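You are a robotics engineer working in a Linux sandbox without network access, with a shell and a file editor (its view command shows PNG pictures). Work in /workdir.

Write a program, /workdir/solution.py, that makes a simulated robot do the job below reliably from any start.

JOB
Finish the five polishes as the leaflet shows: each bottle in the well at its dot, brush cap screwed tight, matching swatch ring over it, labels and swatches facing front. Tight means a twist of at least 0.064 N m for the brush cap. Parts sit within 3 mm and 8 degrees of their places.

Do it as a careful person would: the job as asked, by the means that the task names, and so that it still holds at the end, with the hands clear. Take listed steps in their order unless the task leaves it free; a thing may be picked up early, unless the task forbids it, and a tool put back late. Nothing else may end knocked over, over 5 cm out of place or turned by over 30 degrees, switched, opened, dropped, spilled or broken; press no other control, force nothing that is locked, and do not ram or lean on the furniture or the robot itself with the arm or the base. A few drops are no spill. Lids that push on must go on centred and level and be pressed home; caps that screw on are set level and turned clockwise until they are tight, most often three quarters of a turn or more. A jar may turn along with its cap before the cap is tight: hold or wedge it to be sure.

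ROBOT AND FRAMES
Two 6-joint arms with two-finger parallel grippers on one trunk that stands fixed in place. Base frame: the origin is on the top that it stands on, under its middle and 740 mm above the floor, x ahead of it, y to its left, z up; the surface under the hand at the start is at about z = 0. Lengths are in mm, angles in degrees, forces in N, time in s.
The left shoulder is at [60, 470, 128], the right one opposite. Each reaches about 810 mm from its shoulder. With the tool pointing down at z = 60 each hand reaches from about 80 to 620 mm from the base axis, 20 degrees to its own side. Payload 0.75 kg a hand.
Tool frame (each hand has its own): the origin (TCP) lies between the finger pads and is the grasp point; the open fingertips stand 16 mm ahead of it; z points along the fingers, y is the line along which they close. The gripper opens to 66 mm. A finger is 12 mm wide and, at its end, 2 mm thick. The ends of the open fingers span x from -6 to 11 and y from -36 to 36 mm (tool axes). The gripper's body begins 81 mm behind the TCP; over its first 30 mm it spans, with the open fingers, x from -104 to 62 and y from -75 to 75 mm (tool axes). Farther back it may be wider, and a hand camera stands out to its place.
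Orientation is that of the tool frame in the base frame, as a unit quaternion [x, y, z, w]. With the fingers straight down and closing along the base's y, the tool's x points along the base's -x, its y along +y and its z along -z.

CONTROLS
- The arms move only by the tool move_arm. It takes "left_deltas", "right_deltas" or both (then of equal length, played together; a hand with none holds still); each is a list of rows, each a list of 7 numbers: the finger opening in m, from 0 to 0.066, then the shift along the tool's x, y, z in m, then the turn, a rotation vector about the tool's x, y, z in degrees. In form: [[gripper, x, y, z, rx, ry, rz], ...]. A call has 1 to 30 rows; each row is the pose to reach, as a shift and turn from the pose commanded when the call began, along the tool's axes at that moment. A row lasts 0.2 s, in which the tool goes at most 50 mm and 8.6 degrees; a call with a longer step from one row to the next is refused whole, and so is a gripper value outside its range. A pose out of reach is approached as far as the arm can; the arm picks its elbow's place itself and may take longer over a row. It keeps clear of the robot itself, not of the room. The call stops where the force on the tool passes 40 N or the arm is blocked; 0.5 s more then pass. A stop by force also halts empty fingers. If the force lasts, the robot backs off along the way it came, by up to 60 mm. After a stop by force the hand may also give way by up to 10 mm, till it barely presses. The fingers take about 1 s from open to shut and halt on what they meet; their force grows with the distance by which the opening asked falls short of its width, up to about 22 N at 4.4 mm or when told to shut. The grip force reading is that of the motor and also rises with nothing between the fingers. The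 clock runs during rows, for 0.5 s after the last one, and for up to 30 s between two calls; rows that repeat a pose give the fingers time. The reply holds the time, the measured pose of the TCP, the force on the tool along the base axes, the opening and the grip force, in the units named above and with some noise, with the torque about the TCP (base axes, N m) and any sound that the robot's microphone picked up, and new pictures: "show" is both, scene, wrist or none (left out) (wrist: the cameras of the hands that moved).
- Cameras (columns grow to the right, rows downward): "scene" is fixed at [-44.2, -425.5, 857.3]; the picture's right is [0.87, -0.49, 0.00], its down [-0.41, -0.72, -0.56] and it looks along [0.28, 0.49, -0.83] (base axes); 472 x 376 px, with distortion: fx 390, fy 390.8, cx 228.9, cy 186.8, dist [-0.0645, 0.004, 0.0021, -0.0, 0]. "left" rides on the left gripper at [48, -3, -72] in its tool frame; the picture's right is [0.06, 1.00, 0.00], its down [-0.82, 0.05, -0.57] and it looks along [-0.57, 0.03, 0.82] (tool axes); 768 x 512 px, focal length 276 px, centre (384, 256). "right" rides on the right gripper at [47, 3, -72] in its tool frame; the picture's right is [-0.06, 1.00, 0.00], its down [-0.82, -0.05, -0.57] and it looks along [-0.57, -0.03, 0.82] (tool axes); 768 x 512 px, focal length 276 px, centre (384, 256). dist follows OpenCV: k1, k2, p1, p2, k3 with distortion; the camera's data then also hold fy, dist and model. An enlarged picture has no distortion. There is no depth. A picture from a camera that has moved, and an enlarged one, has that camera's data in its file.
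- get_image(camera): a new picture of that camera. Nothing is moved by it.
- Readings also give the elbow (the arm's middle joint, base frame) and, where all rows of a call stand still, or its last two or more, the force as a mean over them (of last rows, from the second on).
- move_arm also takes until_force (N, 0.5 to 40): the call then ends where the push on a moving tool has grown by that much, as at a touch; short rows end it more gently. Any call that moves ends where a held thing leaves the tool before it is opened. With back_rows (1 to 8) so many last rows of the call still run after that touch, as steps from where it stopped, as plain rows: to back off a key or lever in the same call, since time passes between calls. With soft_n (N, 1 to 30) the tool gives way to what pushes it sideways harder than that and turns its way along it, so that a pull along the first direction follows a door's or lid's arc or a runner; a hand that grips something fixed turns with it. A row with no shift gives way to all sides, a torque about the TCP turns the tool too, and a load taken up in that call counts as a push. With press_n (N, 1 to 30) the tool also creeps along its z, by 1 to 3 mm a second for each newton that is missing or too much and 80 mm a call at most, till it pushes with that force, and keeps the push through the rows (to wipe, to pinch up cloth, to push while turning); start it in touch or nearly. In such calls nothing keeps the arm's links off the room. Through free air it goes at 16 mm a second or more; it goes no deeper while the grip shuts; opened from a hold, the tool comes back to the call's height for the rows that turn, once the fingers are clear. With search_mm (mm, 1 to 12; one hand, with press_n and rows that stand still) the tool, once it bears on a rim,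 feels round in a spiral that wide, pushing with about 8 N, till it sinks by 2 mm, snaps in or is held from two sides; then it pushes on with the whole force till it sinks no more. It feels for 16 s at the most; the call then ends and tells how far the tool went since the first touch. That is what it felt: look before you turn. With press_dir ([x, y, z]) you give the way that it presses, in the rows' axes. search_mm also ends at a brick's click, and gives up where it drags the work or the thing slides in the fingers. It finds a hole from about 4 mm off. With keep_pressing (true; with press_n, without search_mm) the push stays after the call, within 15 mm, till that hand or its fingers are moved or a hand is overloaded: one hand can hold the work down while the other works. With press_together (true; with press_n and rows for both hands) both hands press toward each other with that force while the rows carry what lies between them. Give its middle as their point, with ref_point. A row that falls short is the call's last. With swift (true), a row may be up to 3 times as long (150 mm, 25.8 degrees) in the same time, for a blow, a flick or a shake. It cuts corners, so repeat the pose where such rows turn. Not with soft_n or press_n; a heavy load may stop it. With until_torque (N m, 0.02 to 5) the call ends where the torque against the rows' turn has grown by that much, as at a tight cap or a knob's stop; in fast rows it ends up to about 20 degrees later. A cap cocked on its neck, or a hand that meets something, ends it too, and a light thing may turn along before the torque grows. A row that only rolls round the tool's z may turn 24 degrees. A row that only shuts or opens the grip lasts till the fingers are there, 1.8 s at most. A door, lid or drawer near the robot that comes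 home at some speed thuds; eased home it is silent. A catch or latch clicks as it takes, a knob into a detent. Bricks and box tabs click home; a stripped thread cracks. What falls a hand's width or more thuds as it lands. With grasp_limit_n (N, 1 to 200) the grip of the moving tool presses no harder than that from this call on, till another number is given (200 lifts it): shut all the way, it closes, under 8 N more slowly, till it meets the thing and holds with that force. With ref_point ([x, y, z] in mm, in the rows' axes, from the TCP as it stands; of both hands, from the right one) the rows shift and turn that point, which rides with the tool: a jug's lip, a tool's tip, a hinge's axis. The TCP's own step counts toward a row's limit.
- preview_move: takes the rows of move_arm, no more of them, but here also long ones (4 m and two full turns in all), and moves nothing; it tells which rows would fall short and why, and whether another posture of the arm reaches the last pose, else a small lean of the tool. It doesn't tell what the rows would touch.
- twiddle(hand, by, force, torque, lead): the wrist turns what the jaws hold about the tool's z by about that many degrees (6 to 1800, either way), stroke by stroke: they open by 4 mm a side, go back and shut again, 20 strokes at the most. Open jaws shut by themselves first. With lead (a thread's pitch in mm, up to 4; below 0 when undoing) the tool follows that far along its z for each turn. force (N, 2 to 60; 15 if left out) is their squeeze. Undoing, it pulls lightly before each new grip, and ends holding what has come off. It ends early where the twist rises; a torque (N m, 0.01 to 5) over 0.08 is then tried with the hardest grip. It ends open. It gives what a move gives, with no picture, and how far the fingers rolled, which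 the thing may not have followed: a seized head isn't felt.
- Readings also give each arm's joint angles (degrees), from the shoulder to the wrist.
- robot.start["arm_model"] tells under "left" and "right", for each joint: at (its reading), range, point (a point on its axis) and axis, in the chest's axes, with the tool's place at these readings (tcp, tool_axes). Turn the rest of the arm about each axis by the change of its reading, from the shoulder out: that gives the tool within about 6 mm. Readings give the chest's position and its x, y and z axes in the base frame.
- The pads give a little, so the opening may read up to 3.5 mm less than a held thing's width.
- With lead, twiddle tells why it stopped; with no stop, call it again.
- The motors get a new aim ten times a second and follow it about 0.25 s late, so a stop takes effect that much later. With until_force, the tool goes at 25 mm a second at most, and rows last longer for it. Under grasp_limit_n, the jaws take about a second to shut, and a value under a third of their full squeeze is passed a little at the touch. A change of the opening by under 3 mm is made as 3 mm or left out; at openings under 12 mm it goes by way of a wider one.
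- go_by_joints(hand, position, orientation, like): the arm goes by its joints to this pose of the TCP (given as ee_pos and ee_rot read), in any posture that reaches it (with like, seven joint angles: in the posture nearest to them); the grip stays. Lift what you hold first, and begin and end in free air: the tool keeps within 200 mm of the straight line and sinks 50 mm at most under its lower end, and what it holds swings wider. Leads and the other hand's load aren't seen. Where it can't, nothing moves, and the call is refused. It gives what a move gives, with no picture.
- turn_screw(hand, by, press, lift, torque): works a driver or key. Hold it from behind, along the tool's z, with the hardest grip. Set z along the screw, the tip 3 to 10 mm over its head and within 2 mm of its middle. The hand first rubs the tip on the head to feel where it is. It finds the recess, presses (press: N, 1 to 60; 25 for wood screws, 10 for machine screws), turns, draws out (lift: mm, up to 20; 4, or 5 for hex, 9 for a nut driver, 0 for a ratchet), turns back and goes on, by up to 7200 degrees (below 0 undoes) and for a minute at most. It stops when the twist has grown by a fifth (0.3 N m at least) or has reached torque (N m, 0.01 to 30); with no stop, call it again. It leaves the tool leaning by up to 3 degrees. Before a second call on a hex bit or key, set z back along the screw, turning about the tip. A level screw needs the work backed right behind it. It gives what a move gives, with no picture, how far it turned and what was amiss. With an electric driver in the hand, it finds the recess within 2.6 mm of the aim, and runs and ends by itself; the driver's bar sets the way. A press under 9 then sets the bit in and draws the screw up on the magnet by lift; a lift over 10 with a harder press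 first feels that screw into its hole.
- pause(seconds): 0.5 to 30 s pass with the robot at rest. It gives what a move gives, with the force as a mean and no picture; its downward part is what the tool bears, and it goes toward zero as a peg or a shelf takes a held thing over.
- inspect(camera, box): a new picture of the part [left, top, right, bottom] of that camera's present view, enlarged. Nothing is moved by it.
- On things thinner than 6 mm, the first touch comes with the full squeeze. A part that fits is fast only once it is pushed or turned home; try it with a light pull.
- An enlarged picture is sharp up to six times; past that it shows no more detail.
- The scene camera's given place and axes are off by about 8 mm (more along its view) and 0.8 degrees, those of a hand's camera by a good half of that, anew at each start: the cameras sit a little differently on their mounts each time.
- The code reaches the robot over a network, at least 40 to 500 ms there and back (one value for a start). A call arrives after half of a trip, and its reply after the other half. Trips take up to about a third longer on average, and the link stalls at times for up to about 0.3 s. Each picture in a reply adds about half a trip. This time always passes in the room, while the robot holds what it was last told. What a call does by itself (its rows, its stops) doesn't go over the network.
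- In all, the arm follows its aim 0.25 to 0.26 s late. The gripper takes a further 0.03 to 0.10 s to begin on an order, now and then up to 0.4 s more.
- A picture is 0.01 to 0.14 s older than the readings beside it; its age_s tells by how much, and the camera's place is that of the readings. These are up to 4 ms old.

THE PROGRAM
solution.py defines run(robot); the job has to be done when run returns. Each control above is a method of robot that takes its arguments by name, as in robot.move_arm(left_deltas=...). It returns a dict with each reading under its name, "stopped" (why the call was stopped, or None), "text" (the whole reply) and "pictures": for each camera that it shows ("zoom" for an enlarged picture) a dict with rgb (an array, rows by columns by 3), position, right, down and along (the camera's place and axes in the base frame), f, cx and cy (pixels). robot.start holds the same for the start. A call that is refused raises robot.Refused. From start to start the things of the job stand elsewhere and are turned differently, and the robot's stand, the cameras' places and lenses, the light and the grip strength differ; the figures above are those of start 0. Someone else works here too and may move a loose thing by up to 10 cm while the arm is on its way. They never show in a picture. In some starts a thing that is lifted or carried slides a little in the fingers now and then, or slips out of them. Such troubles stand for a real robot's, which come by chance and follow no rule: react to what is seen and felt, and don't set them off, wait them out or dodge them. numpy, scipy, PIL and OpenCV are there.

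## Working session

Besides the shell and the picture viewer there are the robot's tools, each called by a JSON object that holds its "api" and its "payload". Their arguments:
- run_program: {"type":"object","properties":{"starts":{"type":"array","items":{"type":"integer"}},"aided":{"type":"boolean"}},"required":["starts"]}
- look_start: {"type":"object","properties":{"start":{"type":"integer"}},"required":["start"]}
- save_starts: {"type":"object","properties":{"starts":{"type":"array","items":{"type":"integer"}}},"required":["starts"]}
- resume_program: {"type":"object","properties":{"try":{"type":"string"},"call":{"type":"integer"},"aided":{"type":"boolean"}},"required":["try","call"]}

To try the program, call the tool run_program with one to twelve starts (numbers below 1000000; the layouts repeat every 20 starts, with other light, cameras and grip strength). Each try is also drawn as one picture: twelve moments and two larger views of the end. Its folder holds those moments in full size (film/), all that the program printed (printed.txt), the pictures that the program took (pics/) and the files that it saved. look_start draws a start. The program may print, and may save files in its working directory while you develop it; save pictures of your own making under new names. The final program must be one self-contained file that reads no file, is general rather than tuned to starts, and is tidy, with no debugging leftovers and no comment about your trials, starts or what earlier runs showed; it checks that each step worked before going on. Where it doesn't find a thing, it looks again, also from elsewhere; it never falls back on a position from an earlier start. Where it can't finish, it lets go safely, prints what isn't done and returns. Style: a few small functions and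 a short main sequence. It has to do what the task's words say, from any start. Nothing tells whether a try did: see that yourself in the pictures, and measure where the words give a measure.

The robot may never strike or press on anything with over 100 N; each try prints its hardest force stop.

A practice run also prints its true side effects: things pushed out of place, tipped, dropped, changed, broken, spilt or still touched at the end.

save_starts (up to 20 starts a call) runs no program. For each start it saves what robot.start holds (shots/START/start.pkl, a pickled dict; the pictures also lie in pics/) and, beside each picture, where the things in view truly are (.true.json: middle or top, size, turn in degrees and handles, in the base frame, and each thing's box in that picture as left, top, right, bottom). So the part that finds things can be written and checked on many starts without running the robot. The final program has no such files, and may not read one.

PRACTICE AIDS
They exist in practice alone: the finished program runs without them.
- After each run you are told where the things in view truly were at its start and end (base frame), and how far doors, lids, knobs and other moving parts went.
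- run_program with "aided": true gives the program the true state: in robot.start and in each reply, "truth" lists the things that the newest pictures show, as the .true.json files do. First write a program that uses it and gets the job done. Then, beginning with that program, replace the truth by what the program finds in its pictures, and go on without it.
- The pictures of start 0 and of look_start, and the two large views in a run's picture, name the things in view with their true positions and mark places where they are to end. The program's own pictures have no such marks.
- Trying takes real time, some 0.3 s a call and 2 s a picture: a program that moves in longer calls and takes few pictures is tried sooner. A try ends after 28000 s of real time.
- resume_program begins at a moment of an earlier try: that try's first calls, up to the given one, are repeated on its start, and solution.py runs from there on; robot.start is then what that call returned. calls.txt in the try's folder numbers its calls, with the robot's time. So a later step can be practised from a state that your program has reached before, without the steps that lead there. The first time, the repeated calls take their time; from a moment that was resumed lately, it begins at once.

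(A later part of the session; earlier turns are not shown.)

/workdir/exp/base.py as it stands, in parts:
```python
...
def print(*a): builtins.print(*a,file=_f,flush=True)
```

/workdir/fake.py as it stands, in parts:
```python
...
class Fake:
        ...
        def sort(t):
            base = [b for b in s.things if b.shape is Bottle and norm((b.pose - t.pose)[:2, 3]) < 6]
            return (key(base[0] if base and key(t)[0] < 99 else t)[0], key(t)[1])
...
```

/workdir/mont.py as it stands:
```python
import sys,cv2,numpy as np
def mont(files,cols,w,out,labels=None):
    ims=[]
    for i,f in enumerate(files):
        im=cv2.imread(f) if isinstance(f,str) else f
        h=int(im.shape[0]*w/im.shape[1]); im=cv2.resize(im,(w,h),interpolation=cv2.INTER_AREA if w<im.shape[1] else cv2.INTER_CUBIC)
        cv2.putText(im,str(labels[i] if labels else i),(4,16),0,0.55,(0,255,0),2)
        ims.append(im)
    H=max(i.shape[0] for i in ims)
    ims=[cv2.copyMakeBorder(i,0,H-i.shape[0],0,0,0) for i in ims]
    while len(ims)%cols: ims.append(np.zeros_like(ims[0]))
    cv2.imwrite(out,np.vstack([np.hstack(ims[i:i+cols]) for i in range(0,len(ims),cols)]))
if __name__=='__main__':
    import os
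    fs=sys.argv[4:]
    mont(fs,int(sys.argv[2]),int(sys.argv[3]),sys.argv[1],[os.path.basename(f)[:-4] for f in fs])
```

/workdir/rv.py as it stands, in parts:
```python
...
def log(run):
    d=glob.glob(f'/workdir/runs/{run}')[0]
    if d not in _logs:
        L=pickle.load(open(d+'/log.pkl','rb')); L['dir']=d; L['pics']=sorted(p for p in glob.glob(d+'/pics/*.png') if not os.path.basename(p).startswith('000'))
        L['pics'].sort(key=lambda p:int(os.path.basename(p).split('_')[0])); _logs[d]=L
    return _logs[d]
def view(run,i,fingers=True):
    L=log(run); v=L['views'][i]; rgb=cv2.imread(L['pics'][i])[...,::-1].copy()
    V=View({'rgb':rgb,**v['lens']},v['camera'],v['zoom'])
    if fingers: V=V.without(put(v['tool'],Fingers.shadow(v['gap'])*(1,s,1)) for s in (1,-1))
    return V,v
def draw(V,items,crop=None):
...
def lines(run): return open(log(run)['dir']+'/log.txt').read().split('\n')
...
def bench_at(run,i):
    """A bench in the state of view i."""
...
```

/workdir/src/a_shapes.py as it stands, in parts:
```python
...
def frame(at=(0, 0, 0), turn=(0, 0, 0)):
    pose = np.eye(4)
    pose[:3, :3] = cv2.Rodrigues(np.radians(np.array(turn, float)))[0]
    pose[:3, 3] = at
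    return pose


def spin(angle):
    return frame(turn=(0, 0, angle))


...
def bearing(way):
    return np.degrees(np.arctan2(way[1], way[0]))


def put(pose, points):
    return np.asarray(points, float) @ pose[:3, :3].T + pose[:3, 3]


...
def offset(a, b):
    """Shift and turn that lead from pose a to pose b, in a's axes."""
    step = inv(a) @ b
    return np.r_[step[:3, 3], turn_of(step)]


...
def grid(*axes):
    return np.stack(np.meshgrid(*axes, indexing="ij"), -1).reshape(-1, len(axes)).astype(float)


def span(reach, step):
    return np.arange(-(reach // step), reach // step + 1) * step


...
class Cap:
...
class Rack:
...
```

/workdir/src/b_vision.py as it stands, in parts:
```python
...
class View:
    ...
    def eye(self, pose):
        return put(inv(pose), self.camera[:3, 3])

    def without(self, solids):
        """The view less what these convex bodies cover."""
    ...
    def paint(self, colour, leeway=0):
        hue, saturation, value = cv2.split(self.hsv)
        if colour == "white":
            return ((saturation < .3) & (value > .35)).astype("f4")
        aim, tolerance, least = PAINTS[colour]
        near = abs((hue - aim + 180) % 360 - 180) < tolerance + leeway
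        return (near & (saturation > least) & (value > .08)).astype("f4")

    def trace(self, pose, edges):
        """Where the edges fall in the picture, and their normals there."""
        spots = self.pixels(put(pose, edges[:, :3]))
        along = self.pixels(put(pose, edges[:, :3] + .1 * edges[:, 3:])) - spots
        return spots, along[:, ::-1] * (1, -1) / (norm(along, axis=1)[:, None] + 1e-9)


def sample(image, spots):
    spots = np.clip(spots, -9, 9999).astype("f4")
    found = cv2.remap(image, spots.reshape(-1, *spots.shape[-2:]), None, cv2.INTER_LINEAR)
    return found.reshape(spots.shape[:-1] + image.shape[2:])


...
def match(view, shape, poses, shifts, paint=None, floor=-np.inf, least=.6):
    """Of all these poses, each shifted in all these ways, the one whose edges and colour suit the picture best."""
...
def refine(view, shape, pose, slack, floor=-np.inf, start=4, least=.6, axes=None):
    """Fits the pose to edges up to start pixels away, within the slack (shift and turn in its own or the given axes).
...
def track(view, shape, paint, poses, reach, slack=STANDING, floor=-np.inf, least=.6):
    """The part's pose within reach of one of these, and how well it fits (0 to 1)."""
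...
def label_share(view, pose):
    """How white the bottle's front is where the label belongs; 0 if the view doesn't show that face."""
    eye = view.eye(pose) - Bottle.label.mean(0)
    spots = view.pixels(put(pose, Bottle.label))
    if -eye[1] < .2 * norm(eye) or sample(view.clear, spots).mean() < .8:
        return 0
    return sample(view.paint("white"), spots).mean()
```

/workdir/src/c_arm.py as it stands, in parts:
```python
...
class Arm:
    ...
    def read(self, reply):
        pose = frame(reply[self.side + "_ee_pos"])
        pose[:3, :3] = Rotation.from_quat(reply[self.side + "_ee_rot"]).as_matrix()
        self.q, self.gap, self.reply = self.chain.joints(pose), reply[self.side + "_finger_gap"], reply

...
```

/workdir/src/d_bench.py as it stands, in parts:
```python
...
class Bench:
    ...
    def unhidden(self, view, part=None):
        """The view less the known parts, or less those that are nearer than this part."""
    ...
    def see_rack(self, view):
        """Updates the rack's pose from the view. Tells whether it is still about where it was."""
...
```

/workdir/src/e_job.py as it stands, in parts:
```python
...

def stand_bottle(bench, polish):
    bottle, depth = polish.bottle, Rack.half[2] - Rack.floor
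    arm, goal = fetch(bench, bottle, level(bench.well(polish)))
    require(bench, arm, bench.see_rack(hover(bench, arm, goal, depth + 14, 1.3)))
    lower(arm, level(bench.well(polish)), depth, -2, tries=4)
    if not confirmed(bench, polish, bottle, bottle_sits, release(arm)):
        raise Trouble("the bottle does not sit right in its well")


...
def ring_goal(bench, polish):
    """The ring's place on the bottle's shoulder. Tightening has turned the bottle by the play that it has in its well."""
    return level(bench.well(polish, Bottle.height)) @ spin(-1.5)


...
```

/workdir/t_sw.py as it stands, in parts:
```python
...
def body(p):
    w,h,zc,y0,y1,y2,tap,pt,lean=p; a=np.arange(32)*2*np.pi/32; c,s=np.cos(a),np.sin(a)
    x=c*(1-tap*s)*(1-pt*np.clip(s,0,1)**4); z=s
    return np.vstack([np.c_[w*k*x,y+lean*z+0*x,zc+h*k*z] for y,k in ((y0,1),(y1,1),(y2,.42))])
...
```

```bash
cd /workdir && grep -n -A14 "def resync" runs/021_start225/solution.py | head -40; grep -n "resync" runs/021_start225/solution.py | head; grep -E "stroke|then|=====  *screw|===== screw" runs/027_start367/log.txt | cut -c1-220 | head -40
```

```text
1484:def resync(arm):
1485-    pose = arm.chain.pose(arm.aim)
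1486-    j = list(arm.reply[arm.side + '_joint angles'])
1487-    arm.read(arm.robot.go_by_joints(hand=arm.side, position=[float(x) for x in pose[:3, 3]], orientation=[float(x) for x in Rotation.from_matrix(pose[:3, :3]).as_quat()], like=j))
1488-
1489-def extra(r): return [l[:260] for l in r['text'].split('\n') if not l.startswith(('left_', 'right_', 't:', 'chest'))]
1490-
1491-def press(arm, **o):
1492-    t0 = DBG.t
1493-    arm.play_rows(np.zeros((3, 6)), press_dir=[float(x) for x in arm.pose[:3, :3].T @ (0, 0, -1)], **o)
1494-    DBG.note('   text', '%.0fs' % (DBG.t - t0), arm.reply[arm.side + '_force'], extra(arm.reply))
1495-
1496-def unpress(arm, by):
1497-    up = arm.pose[:3, :3].T @ (0, 0, 1); q0 = arm.q
1498-    arm.play_rows([np.r_[up * by * k / 8, 0, 0, 0] for k in range(1, 9)])
1484:def resync(arm):
1523:            unpress(arm, 45); q = arm.q; resync(arm); DBG.note('   resync', arm.q - q, extra(arm.reply))
1524:    bottle.pose = arm.carried; arm.grip(40); arm.held = None; unpress(arm, 70); resync(arm)
1589:            unpress(arm, 22 - min(felt[2], 0)); resync(arm)
 783 c454 v90 ===== screw_cap red
 803 c461 v91 stroke None 0.08 129.67 17.30 [ 1.82 -0.5   0.89]
 803 c461 v91   then False 0.08 129.67 17.30 [ 1.82 -0.5   0.89]
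 818 c466 v91 stroke None 0.04 129.67 17.30 [-1.95 -1.48 -0.36]
 818 c466 v91   then False 0.04 129.67 17.30 [-1.95 -1.48 -0.36]
 834 c471 v91 stroke stopped in row 19 (right hand): the torque grew by the amount asked; the commanded pose is now the measured one 0.01 24.98 16.70 [ 2.22 -1.67 -0.24]
 835 c472 v91   then True 0.16 32.72 16.70 [ 1.65 -1.55 -0.33]
 841 c476 v92 ===== screw_cap yellow
 866 c486 v93 stroke None 0.04 129.48 16.50 [ 0.41 -0.09 -4.57]
 866 c486 v93   then False 0.04 129.48 16.50 [ 0.41 -0.09 -4.57]
 881 c491 v93 stroke None 0.00 129.28 17.30 [-0.93 -0.96  3.21]
 881 c491 v93   then False 0.00 129.28 17.30 [-0.93 -0.96  3.21]
 896 c496 v93 stroke stopped in row 22 (right hand): the torque grew by the amount asked; the commanded pose is now the measured one -0.11 39.17 16.70 [ 1.63 -0.45 -4.8 ]
 898 c497 v93   then True 0.11 46.55 16.70 [ 1.7  -0.08 -4.59]
 903 c501 v94 ===== screw_cap teal
 930 c512 v95 stroke None 0.01 129.47 17.30 [  0.14   0.35 -11.04]
 930 c512 v95   then False 0.01 129.47 17.30 [  0.14   0.35 -11.04]
 949 c521 v95 stroke None 0.05 129.90 17.30 [-0.31 -1.61 -1.14]
 949 c521 v95   then False 0.05 129.90 17.30 [-0.31 -1.61 -1.14]
 965 c527 v95 stroke None 0.03 129.90 16.90 [0.43 0.38 1.57]
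 965 c527 v95   then False 0.03 129.90 16.90 [0.43 0.38 1.57]
 980 c533 v95 stroke stopped in row 19 (left hand): the torque grew by the amount asked; the commanded pose is now the measured one 0.00 18.72 16.50 [0.5  0.79 2.38]
 981 c534 v95   then True 0.20 26.28 16.70 [0.4  0.78 2.49]
 987 c538 v96 ===== screw_cap purple
1015 c550 v97 stroke None 0.04 129.76 17.30 [-0.01 -0.18  0.3 ]
1015 c550 v97   then False 0.04 129.76 17.30 [-0.01 -0.18  0.3 ]
1031 c556 v97 stroke None -0.01 129.77 16.50 [-0.96  0.96  0.61]
1031 c556 v97   then False -0.01 129.77 16.50 [-0.96  0.96  0.61]
1044 c561 v97 stroke stopped in row 19 (left hand): the torque grew by the amount asked; the commanded pose is now the measured one -0.01 21.44 16.50 [-0.46  0.15  1.13]
1046 c562 v97   then True 0.17 28.96 16.70 [-0.66  0.13  1.22]
1052 c566 v98 ===== screw_cap pink
1076 c574 v99 stroke None 0.08 129.88 16.90 [1.34 1.04 1.64]
1076 c574 v99   then False 0.08 129.88 16.90 [1.34 1.04 1.64]
1091 c579 v99 stroke None 0.06 129.47 16.50 [-1.15  0.56 -1.08]
1091 c579 v99   then False 0.06 129.47 16.50 [-1.15  0.56 -1.08]
1106 c584 v99 stroke stopped in row 20 (left hand): the torque grew by the amount asked; the commanded pose is now the measured one -0.03 36.40 16.70 [2.3  0.65 0.44]
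1107 c585 v99   then True 0.15 44.15 16.70 [2.01 0.89 0.46]
```

```bash
cd /workdir && cat > /tmp/tr2.py <<'E'
exec(open('/workdir/rv.py').read())
for d in sorted(glob.glob('/workdir/runs/027_start*')):
    run=os.path.basename(d); L=log(run); ls=lines(run)
    ts=[float(l.split()[0]) for l in ls if '===== screw_cap' in l]; tr=[float(l.split()[0]) for l in ls if '===== hang_ring' in l]
    if not ts or not tr: continue
    for side in ('left','right'):
        M=[m for m in L['moves'] if m['side']==side]
        a=[m for m in M if m['t']<ts[0]][-1]; b=[m for m in M if m['t']<tr[0]][-1]; c=M[-1]
        print(run[-3:],side[0],'pre',a['trim'].mean(0),'post',b['trim'].mean(0),'end',c['trim'].mean(0))
E
python3 /tmp/tr2.py
```

```text
350 l pre [-0.41 -0.2  -0.57  0.75  0.06 -1.74] post [ 0.03 -0.18 -0.16  0.01 -0.02  0.27] end [ 0.2   0.03 -0.39 -0.07  0.08  0.44]
350 r pre [-0.17  0.24 -0.58  0.16  0.77 -0.11] post [-0.09 -0.1  -0.12  0.28  0.13  0.17] end [ 0.2  -0.57  0.6   0.2  -0.24  0.69]
352 l pre [ 0.02 -0.34  0.11  0.28 -0.03 -0.16] post [ 0.13 -0.18 -0.21  0.05  0.18  1.41] end [ 0.3  -0.02 -0.29 -0.06 -0.07  0.57]
352 r pre [-0.02 -0.66  1.24  0.42 -0.26 -0.23] post [ 0.05 -0.16 -0.41  0.08  0.18  0.21] end [ 0.18 -1.12  1.48  0.25 -0.54  0.41]
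353 l pre [-0.16 -0.32 -0.32  0.14  0.75 -0.41] post [ 0.06 -0.16 -0.23 -0.08  0.22  0.52] end [ 0.04 -0.19  0.06  0.06 -0.11  0.1 ]
353 r pre [-0.06 -0.11 -0.26  0.13  0.49 -0.05] post [-0.04 -0.3  -0.16  0.15  0.26  0.16] end [ 0.12 -0.75  0.52  0.05  0.24  0.55]
354 l pre [ 0.02 -0.42 -0.21 -0.23  0.47  0.02] post [-0.05 -0.96  1.22 -0.27 -0.13 -0.18] end [ 0.41 -0.25  0.25 -0.19 -0.42  0.7 ]
354 r pre [-0.04 -0.06 -0.   -0.01  0.35  0.15] post [-0.05 -0.12 -0.36  0.14  0.22 -0.03] end [-0.17 -1.38  0.94  0.28 -0.01  0.1 ]
355 l pre [-0.16 -0.38 -0.15  0.06  0.58 -0.73] post [ 0.05 -0.15 -0.02  0.14 -0.07  0.62] end [ 0.06 -0.02 -0.24 -0.02 -0.1   0.44]
355 r pre [-0.09  0.02 -0.04  0.03  0.44  0.04] post [-0.02 -0.16 -0.16 -0.05  0.4  -0.02] end [-0.21 -0.62  1.05  0.37 -0.45 -0.11]
357 l pre [ 0.03 -0.37 -0.11  0.03  0.85 -0.31] post [ 0.03 -0.22 -0.22  0.    0.09  0.12] end [ 0.01 -0.03 -0.32  0.25  0.35 -0.01]
357 r pre [ 0.15 -0.31  0.2  -0.27  0.21 -0.01] post [ 0.01 -0.32  0.24 -0.03 -0.09  0.25] end [-0.61 -0.87  1.62  0.4  -1.01 -0.41]
358 l pre [-0.25 -0.26 -0.34  0.57  0.3  -1.33] post [ 0.02 -0.18 -0.16  0.08  0.05  0.95] end [-0.14 -0.03 -0.27  0.23  0.15 -0.37]
358 r pre [-0.13 -0.19 -0.17  0.11  0.62  0.12] post [-0.06 -0.31  0.06  0.03 -0.07  0.21] end [ 0.07 -0.45  0.32 -0.1  -0.42  0.3 ]
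362 l pre [ 0.   -0.21 -0.02 -0.08  0.42 -0.02] post [ 0.1  -0.7   1.01 -0.11  0.07 -0.03] end [ 0.16 -0.19  0.17 -0.1  -0.13  0.32]
362 r pre [ 0.05 -0.41  0.11 -0.05  0.22  0.08] post [-0.01 -0.31 -0.21  0.01  0.04  0.2 ] end [ 0.01 -0.83  0.51  0.05 -0.16  0.35]
363 l pre [-0.09 -0.41  0.29  0.16  1.43 -0.18] post [ 0.05 -0.17 -0.21 -0.03  0.28  0.24] end [ 0.18 -0.12 -0.14 -0.    0.    0.63]
363 r pre [ 0.01 -0.46  0.34  0.32  0.16  0.03] post [ 0.04 -0.18 -0.15  0.22  0.16  0.21] end [ 0.06 -0.43  0.28  0.38  0.17  0.14]
367 l pre [-0.11 -0.25 -0.25  0.24  0.87 -0.49] post [ 0.05 -0.3  -0.   -0.06 -0.14  0.27] end [-0.1  -0.44  2.    0.8  -2.    0.37]
367 r pre [-0.09 -0.42  0.21  0.35  0.06  0.22] post [-0.08 -0.28 -0.13  0.05  0.05  0.18] end [-0.02 -0.67  0.45  0.2  -0.05  0.54]
```

```bash
cd /workdir && for s in 355 358; do echo == $s; grep -B22 -A14 "swatch does not" runs/027_start$s/log.txt | grep -v -E "settle|see rack" | cut -c1-170; done
```

```text
== 355
1012 c586 v111 RING 0.74 1.00 [-0.59  0.51 -0.02 -0.05  0.07  1.58]
1012 c586 v111 ===== hang_ring pink
1012 c586 v111 PLAN pink ring 1 15.34 right lean 0.00 [ 49.84  13.22 119.02  -2.75  47.02  60.43]
1018 c589 v112 see pink ring 0.67 [-3.07  8.97 -0.64  0.59 -0.09  7.29]
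1021 c591 v113 see pink ring 0.68 [-0.18  1.01 -1.5  -0.54  0.02 -1.29]
1026 c595 v113 gap 25.90 [-0.01 -0.88  1.12 -0.11  0.02  0.14]
1028 c596 v113 END 15.23 [351.45 -43.7   45.49] 0.00 [55.66 47.79 56.57 -2.73 74.88 42.67]
1031 c598 v114 in hand pink ring 0.67 0.65 [ 0.62 -0.98  0.14 -1.25  0.02  0.63]
1031 c598 v114 see gold cap 0.87 [-0.45  1.12 -1.9   0.21  0.44  0.06]
1036 c602 v114 lowered 26 [ 0.12 -0.2  -1.87] [2.6, 2.8, 5.1]
1038 c603 v114 lowered -1 [0.77 0.63 4.09] [3.9, 7.0, 14.0]
1044 c610 v117 RING 0.70 1.00 [-0.47  0.61 -0.84  0.02  0.03  8.74]
1052 c613 v118 see gold cap 0.78 [-0.11 -3.16 -1.07 -0.84 -0.    0.95]
1059 c619 v118 gap 25.30 [ 1.2   0.45 -0.17  0.    0.1   0.27]
1072 c628 v121 RING 0.49 0.92 [ 0.88  0.74 -0.58 -0.1   0.03  7.55]
1072 c628 v121 TROUBLE the swatch does not face the front
1074 c630 v121 ===== hang_ring pink
1075 c633 v123 RING 0.48 0.95 [ 1.04  0.63  0.06 -0.13  0.01  5.57]
1075 c633 v123 PLAN pink ring 1 26.65 right lean 0.00 [55.75 48.21 55.73 -2.72 75.27 33.92]
1077 c635 v124 see pink ring 0.00 [-0.1   1.47  0.63 -2.06  0.26  7.51]
1077 c635 v124 see pink ring 0.00 [-0.06  1.45  0.52 -2.57 -0.06  7.89]
1077 c635 v124 TROUBLE the pink ring is no longer where it was
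1079 c637 v124 ===== hang_ring pink
1080 c640 v126 RING 0.71 0.62 [-0.92  0.98 -0.55  0.01  0.1  14.26]
1088 c643 v127 see gold cap 0.52 [ 0.21  1.64  5.5  -0.99  0.66  0.27]
1093 c647 v127 gap 29.10 [-0.43  0.29  2.43  0.01 -0.2  -0.12]
== 358
1048 c604 v102 lowered 26 [-0.93 -0.18 -1.38] [10.3, 27.2, 1.3]
1050 c605 v102 lowered -1 [0.1  0.29 1.85] [3.3, 11.2, 14.2]
1062 c613 v105 RING 0.74 0.50 [-0.84  0.25 -0.31 -0.03  0.05  6.3 ]
1070 c616 v106 see gold cap 0.83 [ 0.48 -1.64 -1.26 -2.15  0.91  0.92]
1078 c622 v106 gap 25.10 [-0.34  0.4   0.32 -0.13 -0.03  0.35]
1092 c631 v109 RING 0.70 0.50 [-0.35  0.85 -0.74 -0.02  0.02 14.48]
1094 c633 v110 see gold cap 0.59 [-1.21 -1.2   1.77  0.1   0.2  -0.12]
1100 c637 v110 gap 29.00 [ 1.5  -1.16  1.82  0.3   0.38 -0.13]
1108 c645 v113 RING 0.70 0.50 [-0.29  0.05 -0.65 -0.03  0.01  9.3 ]
1110 c647 v114 see gold cap 0.66 [ 0.5  -0.87  0.38 -2.01 -0.15  0.28]
1116 c651 v114 gap 25.30 [-0.64  0.03  0.29  0.15 -0.06 -0.01]
1124 c659 v117 RING 0.68 1.00 [-0.64 -0.23 -0.45 -0.09  0.    3.13]
1124 c659 v117 TROUBLE the swatch does not face the front
1126 c661 v117 ===== hang_ring teal
1127 c664 v119 RING 0.83 1.00 [-0.65 -0.59  1.14 -0.35  0.01  2.03]
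1127 c664 v119 ===== hang_ring purple
1127 c664 v119 PLAN purple ring 1 16.34 right lean 0.00 [ 57.58  21.99 106.12   2.41  48.61  34.84]
1134 c667 v120 see purple ring 0.73 [-1.67  0.82 -1.88 -0.45 -0.06 -3.63]
1145 c677 v120 gap 25.30 [ 0.73  0.37  1.26 -0.18  0.02 -0.07]
1147 c678 v120 END 19.98 [291.44  -0.93  46.19] 0.00 [63.4  49.1  53.41  2.25 74.04 60.24]
1150 c680 v121 in hand purple ring 0.79 0.79 [ 0.3  -0.42  0.31 -0.48 -0.27  1.07]
1150 c680 v121 see gold cap 0.99 [-0.43 -0.62 -1.52 -0.03  0.26 -2.1 ]
1154 c683 v121 lowered 26 [ 0.41  0.37 -1.18] [-1.5, -2.0, 2.0]
```

```bash
cd /workdir && cat > /tmp/lab.py <<'E'
exec(open('/workdir/rv.py').read())
for d in sorted(glob.glob('/workdir/runs/027_start*')):
    run=os.path.basename(d); ls=lines(run); out=[]; col=None
    for l in ls:
        if '=====' in l: col=l.split()[-1]
        if ' RING ' in l:
            i=int(l.split()[2][1:]); V,v=view(run,i); k=Rack.colours.index(col)
            well=v['rack']@frame(Rack.wells[k]); eye=V.eye(well)
            out.append('%s:%.2f(%d,%d)'%(col[:2],label_share(V,well),bearing(eye)+90,np.degrees(np.arctan2(eye[2]-24,norm(eye[:2]-(0,-15))))))
    print(run[-3:],' '.join(out))
E
python3 /tmp/lab.py
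```

```text
348 
350 re:1.00(3,68) ye:0.81(4,68) te:0.86(4,68) pu:0.97(3,68) pi:1.00(-3,71)
352 re:0.92(5,72) ye:0.96(4,72) te:1.00(0,71) pu:1.00(-2,71) pi:0.92(-2,70)
353 re:1.00(5,70) ye:0.83(6,70) te:0.67(7,69) te:1.00(5,70) te:1.00(5,70) pu:0.84(-2,71) pi:1.00(-3,71)
354 re:0.92(3,68) ye:0.92(2,70) te:1.00(2,70) pu:0.91(0,69) pi:0.75(0,69)
355 re:0.90(3,71) ye:0.94(2,71) te:1.00(1,71) pu:1.00(2,70) pi:0.76(-2,71) pi:1.00(-3,71) pi:1.00(-3,71) pi:1.00(-5,71) pi:1.00(-3,71) pi:1.00(-4,71)
357 re:0.94(0,70) te:1.00(0,69) pu:1.00(0,69) pi:1.00(0,68) ye:1.00(0,70)
358 re:0.96(1,69) ye:0.91(1,70) te:0.83(3,69) te:1.00(1,70) te:1.00(2,70) te:0.99(2,70) te:1.00(1,70) pu:1.00(-3,70) pi:1.00(-4,70)
361 
362 re:1.00(3,70) ye:0.93(2,74) te:0.97(0,73) pu:1.00(0,73) pi:0.93(2,73)
363 re:1.00(0,70) ye:1.00(2,70) te:0.83(4,71) pu:1.00(-5,70) pi:1.00(-5,69)
367 pi:0.97(7,71) pu:0.94(6,71) te:0.05(8,73) ye:0.81(0,72) re:0.96(-2,72)
```

```bash
cd /workdir && python3 mont.py /tmp/m.png 3 512 runs/027_start358/v{105,109,113,117,119}.jpg runs/027_start358/v106.jpg && sed -n '/===== hang_ring teal/,/===== hang_ring purple/p' runs/027_start358/log.txt | cut -c1-150 | head -40
```

```text
1025 c590 v100 ===== hang_ring teal
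1025 c590 v100 PLAN teal ring 1 24.33 right lean 10.00 [ 40.96   1.58 132.26  -3.61  33.55  26.75]
1031 c593 v101 see teal ring 0.78 [-0.45  0.42 -2.69 -0.32 -0.09  0.33]
1034 c595 v101 settle 1 [-0.89  0.02 -0.37]
1036 c596 v101 settle 0 [-0.05  0.57 -0.35]
1037 c597 v101 gap 25.30 [-0.35 -1.29 -0.38  0.38 -0.09  0.06]
1039 c598 v101 END 20.38 [299.55  56.9   45.98] 0.00 [68.41 59.75 33.91 -6.79 78.58 66.22]
1042 c600 v102 in hand teal ring 0.76 0.72 [ 0.25 -0.56 -0.35 -1.29 -0.02 -0.34]
1042 c600 v102 see gold cap 0.96 [-0.77  0.45 -0.32 -0.25 -0.42 -2.4 ]
1046 c603 v102 settle 2 [ 0.12 -0.66  1.6 ]
1048 c604 v102 lowered 26 [-0.93 -0.18 -1.38] [10.3, 27.2, 1.3]
1050 c605 v102 lowered -1 [0.1  0.29 1.85] [3.3, 11.2, 14.2]
1062 c613 v105 see rack 0.94 [0.26 1.05 0.25 0.02 0.18 0.12]
1062 c613 v105 RING 0.74 0.50 [-0.84  0.25 -0.31 -0.03  0.05  6.3 ]
1070 c616 v106 see gold cap 0.83 [ 0.48 -1.64 -1.26 -2.15  0.91  0.92]
1074 c618 v106 settle 1 [0.49 0.41 1.04]
1076 c621 v106 settle 2 [-0.33 -0.63  1.5 ]
1078 c622 v106 gap 25.10 [-0.34  0.4   0.32 -0.13 -0.03  0.35]
1092 c631 v109 see rack 0.97 [-0.05  0.02  0.09 -0.06  0.05  0.03]
1092 c631 v109 RING 0.70 0.50 [-0.35  0.85 -0.74 -0.02  0.02 14.48]
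1094 c633 v110 see gold cap 0.59 [-1.21 -1.2   1.77  0.1   0.2  -0.12]
1097 c635 v110 settle 1 [ 0.33 -0.1  -0.04]
1098 c636 v110 settle 0 [0.4  0.55 0.83]
1100 c637 v110 gap 29.00 [ 1.5  -1.16  1.82  0.3   0.38 -0.13]
1108 c645 v113 see rack 0.95 [-0.25 -0.04 -0.14 -0.01 -0.   -0.01]
1108 c645 v113 RING 0.70 0.50 [-0.29  0.05 -0.65 -0.03  0.01  9.3 ]
1110 c647 v114 see gold cap 0.66 [ 0.5  -0.87  0.38 -2.01 -0.15  0.28]
1113 c649 v114 settle 1 [-0.29 -0.   -0.16]
1114 c650 v114 settle 0 [-0.72  0.26 -0.11]
1116 c651 v114 gap 25.30 [-0.64  0.03  0.29  0.15 -0.06 -0.01]
1124 c659 v117 see rack 0.96 [ 0.11 -0.16  0.07 -0.03 -0.02 -0.02]
1124 c659 v117 RING 0.68 1.00 [-0.64 -0.23 -0.45 -0.09  0.    3.13]
1124 c659 v117 TROUBLE the swatch does not face the front
1126 c661 v117 ===== hang_ring teal
1127 c664 v119 see rack 0.95 [ 0.1   0.05 -0.08  0.03  0.09  0.02]
1127 c664 v119 RING 0.83 1.00 [-0.65 -0.59  1.14 -0.35  0.01  2.03]
1127 c664 v119 ===== hang_ring purple
```

View /tmp/m.png

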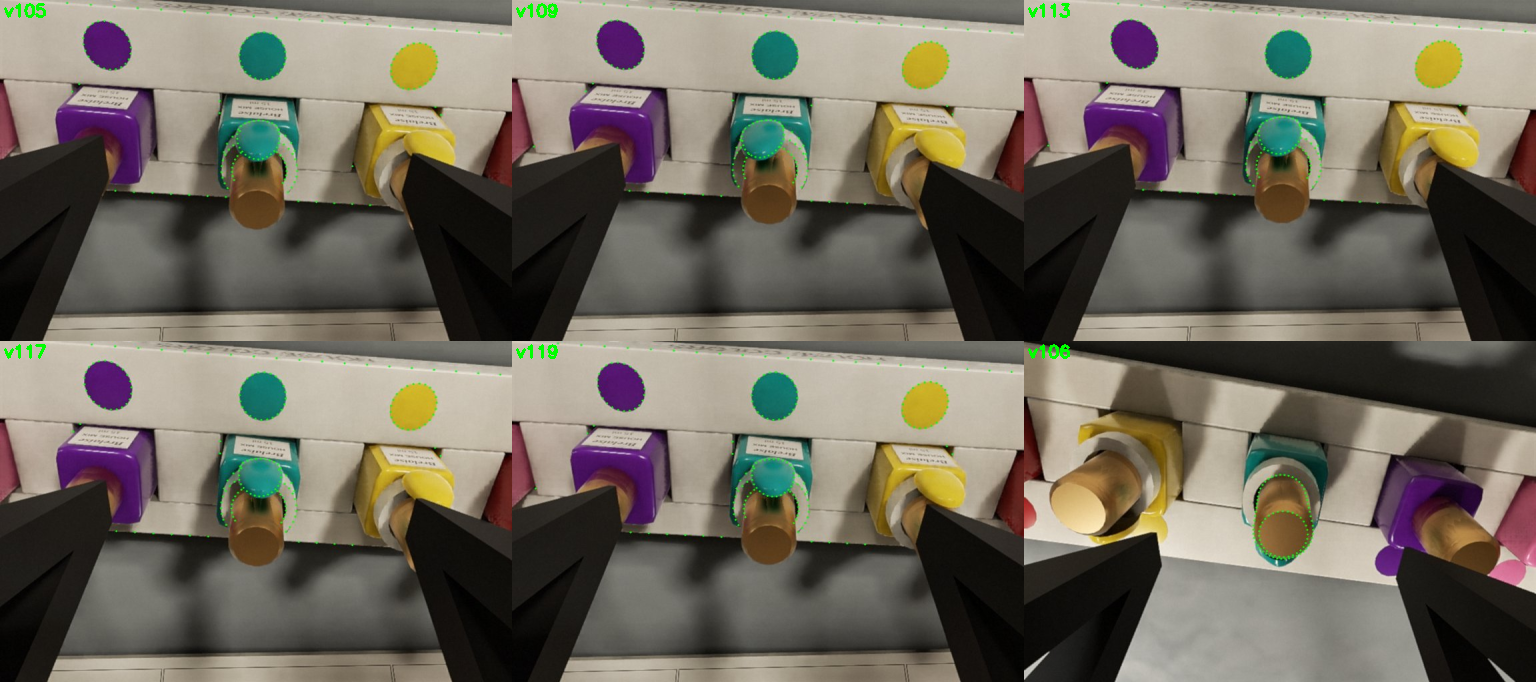

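```bash
cd /workdir && cat > /tmp/rg.py <<'E'
exec(open('/workdir/rv.py').read())
def ringfit(V,goal,colour):
    V=V.without([put(goal, Cap.body[Cap.body[:, 2] > 0])])
    return V,*track(V, Ring, V.paint(colour, 12), [goal], 2.5, (2, 2, .5, .3, .3, 4), least=.3)
ims=[]
for run,i,k in [('027_start358',105,2),('027_start358',109,2),('027_start358',113,2),('027_start358',119,2),('027_start355',117,4),('027_start355',121,4),('027_start355',123,4),('027_start355',126,4)]:
    V,v=view(run,i); b,arm=bench_at(run,i); b.see_rack(V); goal=ring_goal(b,b.polishes[k])
    W,pose,fit=ringfit(V,goal,Rack.colours[k]); print(run,i,fit,offset(goal,pose))
    cv2.imwrite(f'/tmp/r{len(ims)}.png',draw(W,[(Ring,pose)],(put(goal,(0,-3,12)),26))); ims.append(f'/tmp/r{len(ims)}.png')
os.system('python3 /workdir/mont.py /tmp/m.png 4 400 '+' '.join(ims))
E
python3 /tmp/rg.py
```

```text
027_start358 105 0.7361111111111112 [-0.84  0.25 -0.31 -0.03  0.05  6.3 ]
027_start358 109 0.704225352112676 [-0.35  0.85 -0.74 -0.02  0.02 14.48]
027_start358 113 0.7 [-0.29  0.05 -0.65 -0.03  0.01  9.3 ]
027_start358 119 0.8309859154929577 [-0.65 -0.59  1.14 -0.35  0.01  2.03]
027_start355 117 0.6956521739130435 [-0.47  0.61 -0.84  0.02  0.03  8.74]
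027_start355 121 0.4925373134328358 [ 0.88  0.74 -0.58 -0.1   0.03  7.55]
027_start355 123 0.4782608695652174 [ 1.04  0.63  0.06 -0.13  0.01  5.57]
027_start355 126 0.7142857142857143 [-0.92  0.98 -0.55  0.01  0.1  14.26]
```

View /tmp/m.png

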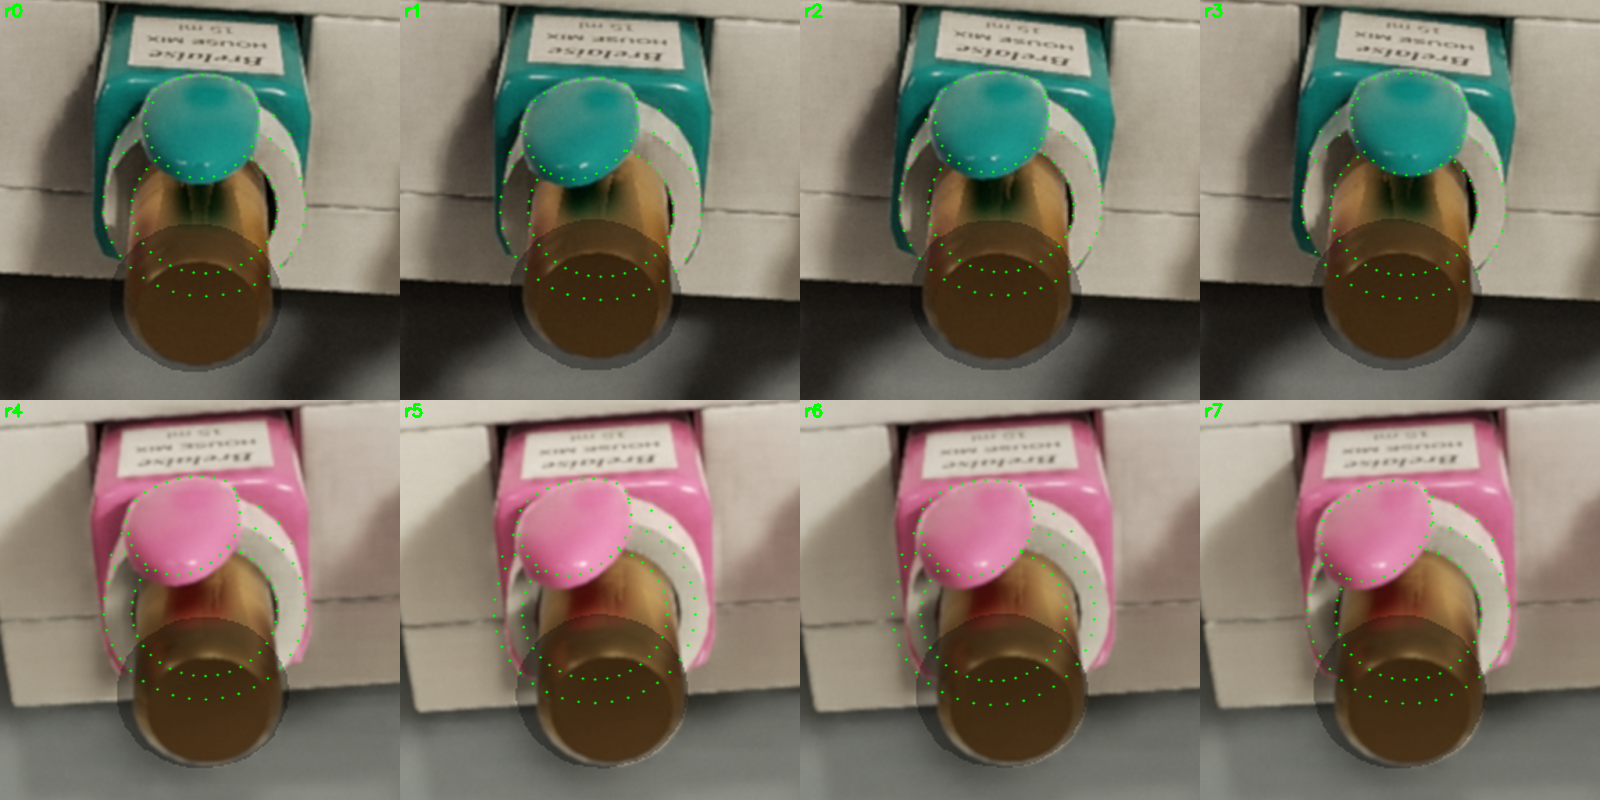

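```bash
cd /workdir && cat > /tmp/rs.py <<'E'
import glob,re,os,numpy as np
first=[]
for d in sorted(glob.glob('/workdir/runs/02[4567]_start*')):
    prev=None; gap=None; low=False
    for l in open(d+'/log.txt'):
        if '=====' in l: prev=None; low=False
        if ' lowered ' in l: low=l
        if ' gap ' in l: gap=l.split(' gap ')[1].strip()
        if ' RING ' in l:
            v=[float(x) for x in re.findall(r'-?\d+\.\d*',l.split('RING')[1])]
            if low and v[0]>.5: first.append(v[-1])
            if prev is not None and not low: print(os.path.basename(d),l.split()[2],'%.1f -> %.1f'%(prev,v[-1]),'fit',v[0],gap)
            prev=v[-1]; low=False
first=np.array(first); print(len(first),first.mean(),first.std(),np.sort(first).round()[[0,1,2,3,4,5,6,-7,-6,-5,-4,-3,-2,-1]])
E
python3 /tmp/rs.py
```

```text
024_start123 v130 -0.5 -> -1.3 fit 25.16 25.90 [ 0.24 -0.51 -0.66  0.46  0.03 -0.25]
024_start301 v108 -0.9 -> -1.5 fit 26.49 25.90 [ 0.66 -0.3   0.24  0.24  0.17 -0.22]
024_start301 v132 -1.6 -> -0.4 fit 25.2 25.90 [ 0.07 -0.08  1.02  0.06 -0.01 -0.28]
025_start312 v145 -1.3 -> -2.3 fit 25.51 25.40 [ 0.02 -0.59  0.01  0.14  0.05  0.65]
025_start317 v164 -1.5 -> -1.2 fit 29.06 25.40 [ 0.76  0.1   0.15  0.19  0.03 -0.14]
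026_start344 v154 7.3 -> 0.4 fit 0.7 25.80 [-0.1  -0.23  0.06  0.07 -0.13  0.16]
026_start345 v133 6.0 -> 2.2 fit 0.71 25.80 [-0.08  0.57  1.21  0.08 -0.17 -0.16]
026_start346 v134 4.9 -> -0.5 fit 0.8 25.90 [-0.4  -0.37  0.61  0.05 -0.09  0.05]
027_start353 v106 -4.6 -> -5.4 fit 0.74 29.20 [-0.25  0.43  2.26 -0.05  0.04 -0.55]
027_start353 v110 -5.4 -> -1.1 fit 0.76 25.90 [-0.01 -0.74 -0.06 -0.2   0.05  0.3 ]
027_start355 v121 8.7 -> 7.5 fit 0.49 25.30 [ 1.2   0.45 -0.17  0.    0.1   0.27]
027_start355 v130 14.3 -> 10.5 fit 0.69 29.10 [-0.43  0.29  2.43  0.01 -0.2  -0.12]
027_start355 v134 10.5 -> -2.5 fit 0.82 25.30 [-0.28 -0.07 -0.55  0.2  -0.08 -0.05]
027_start358 v109 6.3 -> 14.5 fit 0.7 25.10 [-0.34  0.4   0.32 -0.13 -0.03  0.35]
027_start358 v113 14.5 -> 9.3 fit 0.7 29.00 [ 1.5  -1.16  1.82  0.3   0.38 -0.13]
027_start358 v117 9.3 -> 3.1 fit 0.68 25.30 [-0.64  0.03  0.29  0.15 -0.06 -0.01]
128 -0.146796875 2.2216523037460734 [-5. -4. -3. -3. -3. -3. -3.  4.  4.  5.  6.  6.  7.  9.]
```

```bash
cd /workdir && cat > /tmp/rk.py <<'E'
exec(open('/workdir/rv.py').read())
rng=np.random.default_rng(1); good=[];bad=[]
def rackfit(b,V):
    V=b.unhidden(V)
    pose = match(V, Rack, [b.rack @ spin(a) for a in span(2, 1)], grid(span(7, .7), span(7, .7), [0]))
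    pose,fit=refine(V, Rack, pose, (3, 3, 2, .5, .5, 2), least=.13)
    uv=V.trace(pose,Rack.top)[0]
    return fit,pose,(sample(V.clear,uv)>.5).sum()
for d in sorted(glob.glob('/workdir/runs/027_start*')):
    run=os.path.basename(d); ls=lines(run); step=None
    for n,l in enumerate(ls):
        if '=====' in l: step=l.split()[-2]
        if step=='stand_bottle' and 'see rack' in l and 'in hand' in ls[n-1]:
            i=int(l.split()[2][1:]); V,v=view(run,i); b,arm=bench_at(run,i); r=b.rack
            f,p,c=rackfit(b,V); good.append((round(f,2),int(c),run[-3:],i))
            a=rng.uniform(0,360); b.rack=frame(put(spin(a),(rng.uniform(14,40),0,0)))@r; bad.append(round(rackfit(b,V)[0],2))
print(sorted(good)[:16],len(good)); print(sorted(bad)[-20:])
E
python3 /tmp/rk.py
```

```text
[(np.float64(0.39), 33, '348', 39), (np.float64(0.44), 81, '355', 31), (np.float64(0.46), 27, '348', 41), (np.float64(0.46), 32, '348', 37), (np.float64(0.46), 80, '348', 35), (np.float64(0.53), 118, '348', 22), (np.float64(0.56), 30, '348', 43), (np.float64(0.6), 68, '361', 18), (np.float64(0.6), 90, '367', 19), (np.float64(0.63), 168, '367', 27), (np.float64(0.65), 71, '348', 18), (np.float64(0.65), 139, '358', 22), (np.float64(0.68), 91, '348', 48), (np.float64(0.68), 148, '350', 30), (np.float64(0.69), 141, '354', 31), (np.float64(0.7), 74, '355', 17)] 66
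[np.float64(0.33), np.float64(0.34), np.float64(0.34), np.float64(0.34), np.float64(0.35), np.float64(0.36), np.float64(0.37), np.float64(0.37), np.float64(0.38), np.float64(0.39), np.float64(0.39), np.float64(0.4), np.float64(0.41), np.float64(0.41), np.float64(0.42), np.float64(0.42), np.float64(0.45), np.float64(0.46), np.float64(0.5), np.float64(0.52)]
```

```bash
cd /workdir && grep -n -B24 -m1 "not screwed" runs/027_start361/log.txt | cut -c1-190; cat > /tmp/st.py <<'E'
import glob,re,os,numpy as np
S=[]
for d in sorted(glob.glob('/workdir/runs/02[67]_start*')):
    ls=open(d+'/log.txt').read().split('\n')
    for n,l in enumerate(ls):
        if ' stroke ' in l and 'settle' in ls[n-1]:
            v=[float(x) for x in re.findall(r'-?\d+\.?\d*',ls[n-1].split('settle')[1])]
            w=[float(x) for x in re.findall(r'-?\d+\.?\d*',l.split('[')[-1])]
            S.append(v+w)
S=np.array(S); print(len(S),np.bincount(S[:,0].astype(int))); print('settle xy',np.percentile(np.hypot(S[:,1],S[:,2]),[50,90,97,100]),'z',np.percentile(abs(S[:,3]),[50,90,97,100]))
print('after xy',np.percentile(np.hypot(S[:,4],S[:,5]),[50,90,97,100]),'z',np.percentile(S[:,6],[0,3,10,50,90,97,100]))
E
python3 /tmp/st.py
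```

```text
392- 852 c511 v96 settle 2 [ 0.82  0.31 -0.08]
393- 860 c513 v96 stroke None 0.00 129.63 17.20 [ 0.81 -0.24 -4.69]
394- 860 c513 v96   then False 0.00 129.63 17.20 [ 0.81 -0.24 -4.69]
395- 867 c516 v96 settle 1 [ 0.12 -0.48  1.74]
396- 875 c518 v96 stroke None 0.07 129.26 17.20 [-0.97 -0.22  3.83]
397- 875 c518 v96   then False 0.07 129.26 17.20 [-0.97 -0.22  3.83]
398- 881 c521 v96 settle 1 [ 0.42 -0.69  0.84]
399- 889 c523 v96 stroke stopped in row 22 (left hand): the torque grew by the amount asked; the commanded pose is now the measured one -0.14 41.68 16.80 [ 1.5   0.47 -3.38]
400- 892 c525 v96   then True 0.11 57.86 16.80 [ 1.    0.55 -2.18]
401- 897 c529 v97 see rack 0.98 [ 0.48  0.07  0.49 -0.06 -0.16 -0.18]
402- 897 c529 v97 see gold cap 0.92 [ 0.28 -0.4  -5.49  0.65  0.21 -0.01]
403- 897 c529 v97 RIM [ 0.27 -0.41 -0.49  0.63  0.37 -0.01] 0.68
404- 897 c529 v97 ===== screw_cap yellow
405- 906 c532 v98 see gold cap 0.94 [ 0.13 -1.31 -0.35  0.41  0.34 -0.18]
406- 912 c535 v98 settle 1 [-0.01  0.05 -1.77]
407- 925 c537 v98 stroke None -0.01 129.75 17.20 [ 1.8  -0.56 -0.38]
408- 925 c537 v98   then False -0.01 129.75 17.20 [ 1.8  -0.56 -0.38]
409- 935 c544 v98 settle 4 [-1.42  1.74 -1.9 ]
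410- 944 c546 v98 stroke None 0.05 129.54 16.80 [ 3.03 -1.98  0.08]
411- 944 c546 v98   then False 0.05 129.54 16.80 [ 3.03 -1.98  0.08]
412- 952 c551 v98 settle 3 [-0.12  0.14  0.63]
413- 964 c553 v98 stroke stopped in row 29 (left hand): the held thing left the tool; the commanded pose is now the measured one 0.02 127.81 0.00 [-0.7  -1.97 -0.48]
414- 968 c556 v98   then False 0.06 154.35 0.00 [-1.04 -2.61 -0.28]
415- 975 c559 v98 settle 1 [-0.92 -0.35  0.14]
416: 983 c564 v99 TROUBLE the cap is not screwed down tight
270 [ 45 100  64  24  37]
settle xy [0.67771463 0.95628418 1.15151189 2.24588513] z [0.725  1.88   2.2486 2.63  ]
after xy [1.24695448 2.08411497 2.60643729 3.6195718 ] z [-11.04    -4.6165  -2.036    0.47     2.845    3.973    6.9   ]
```

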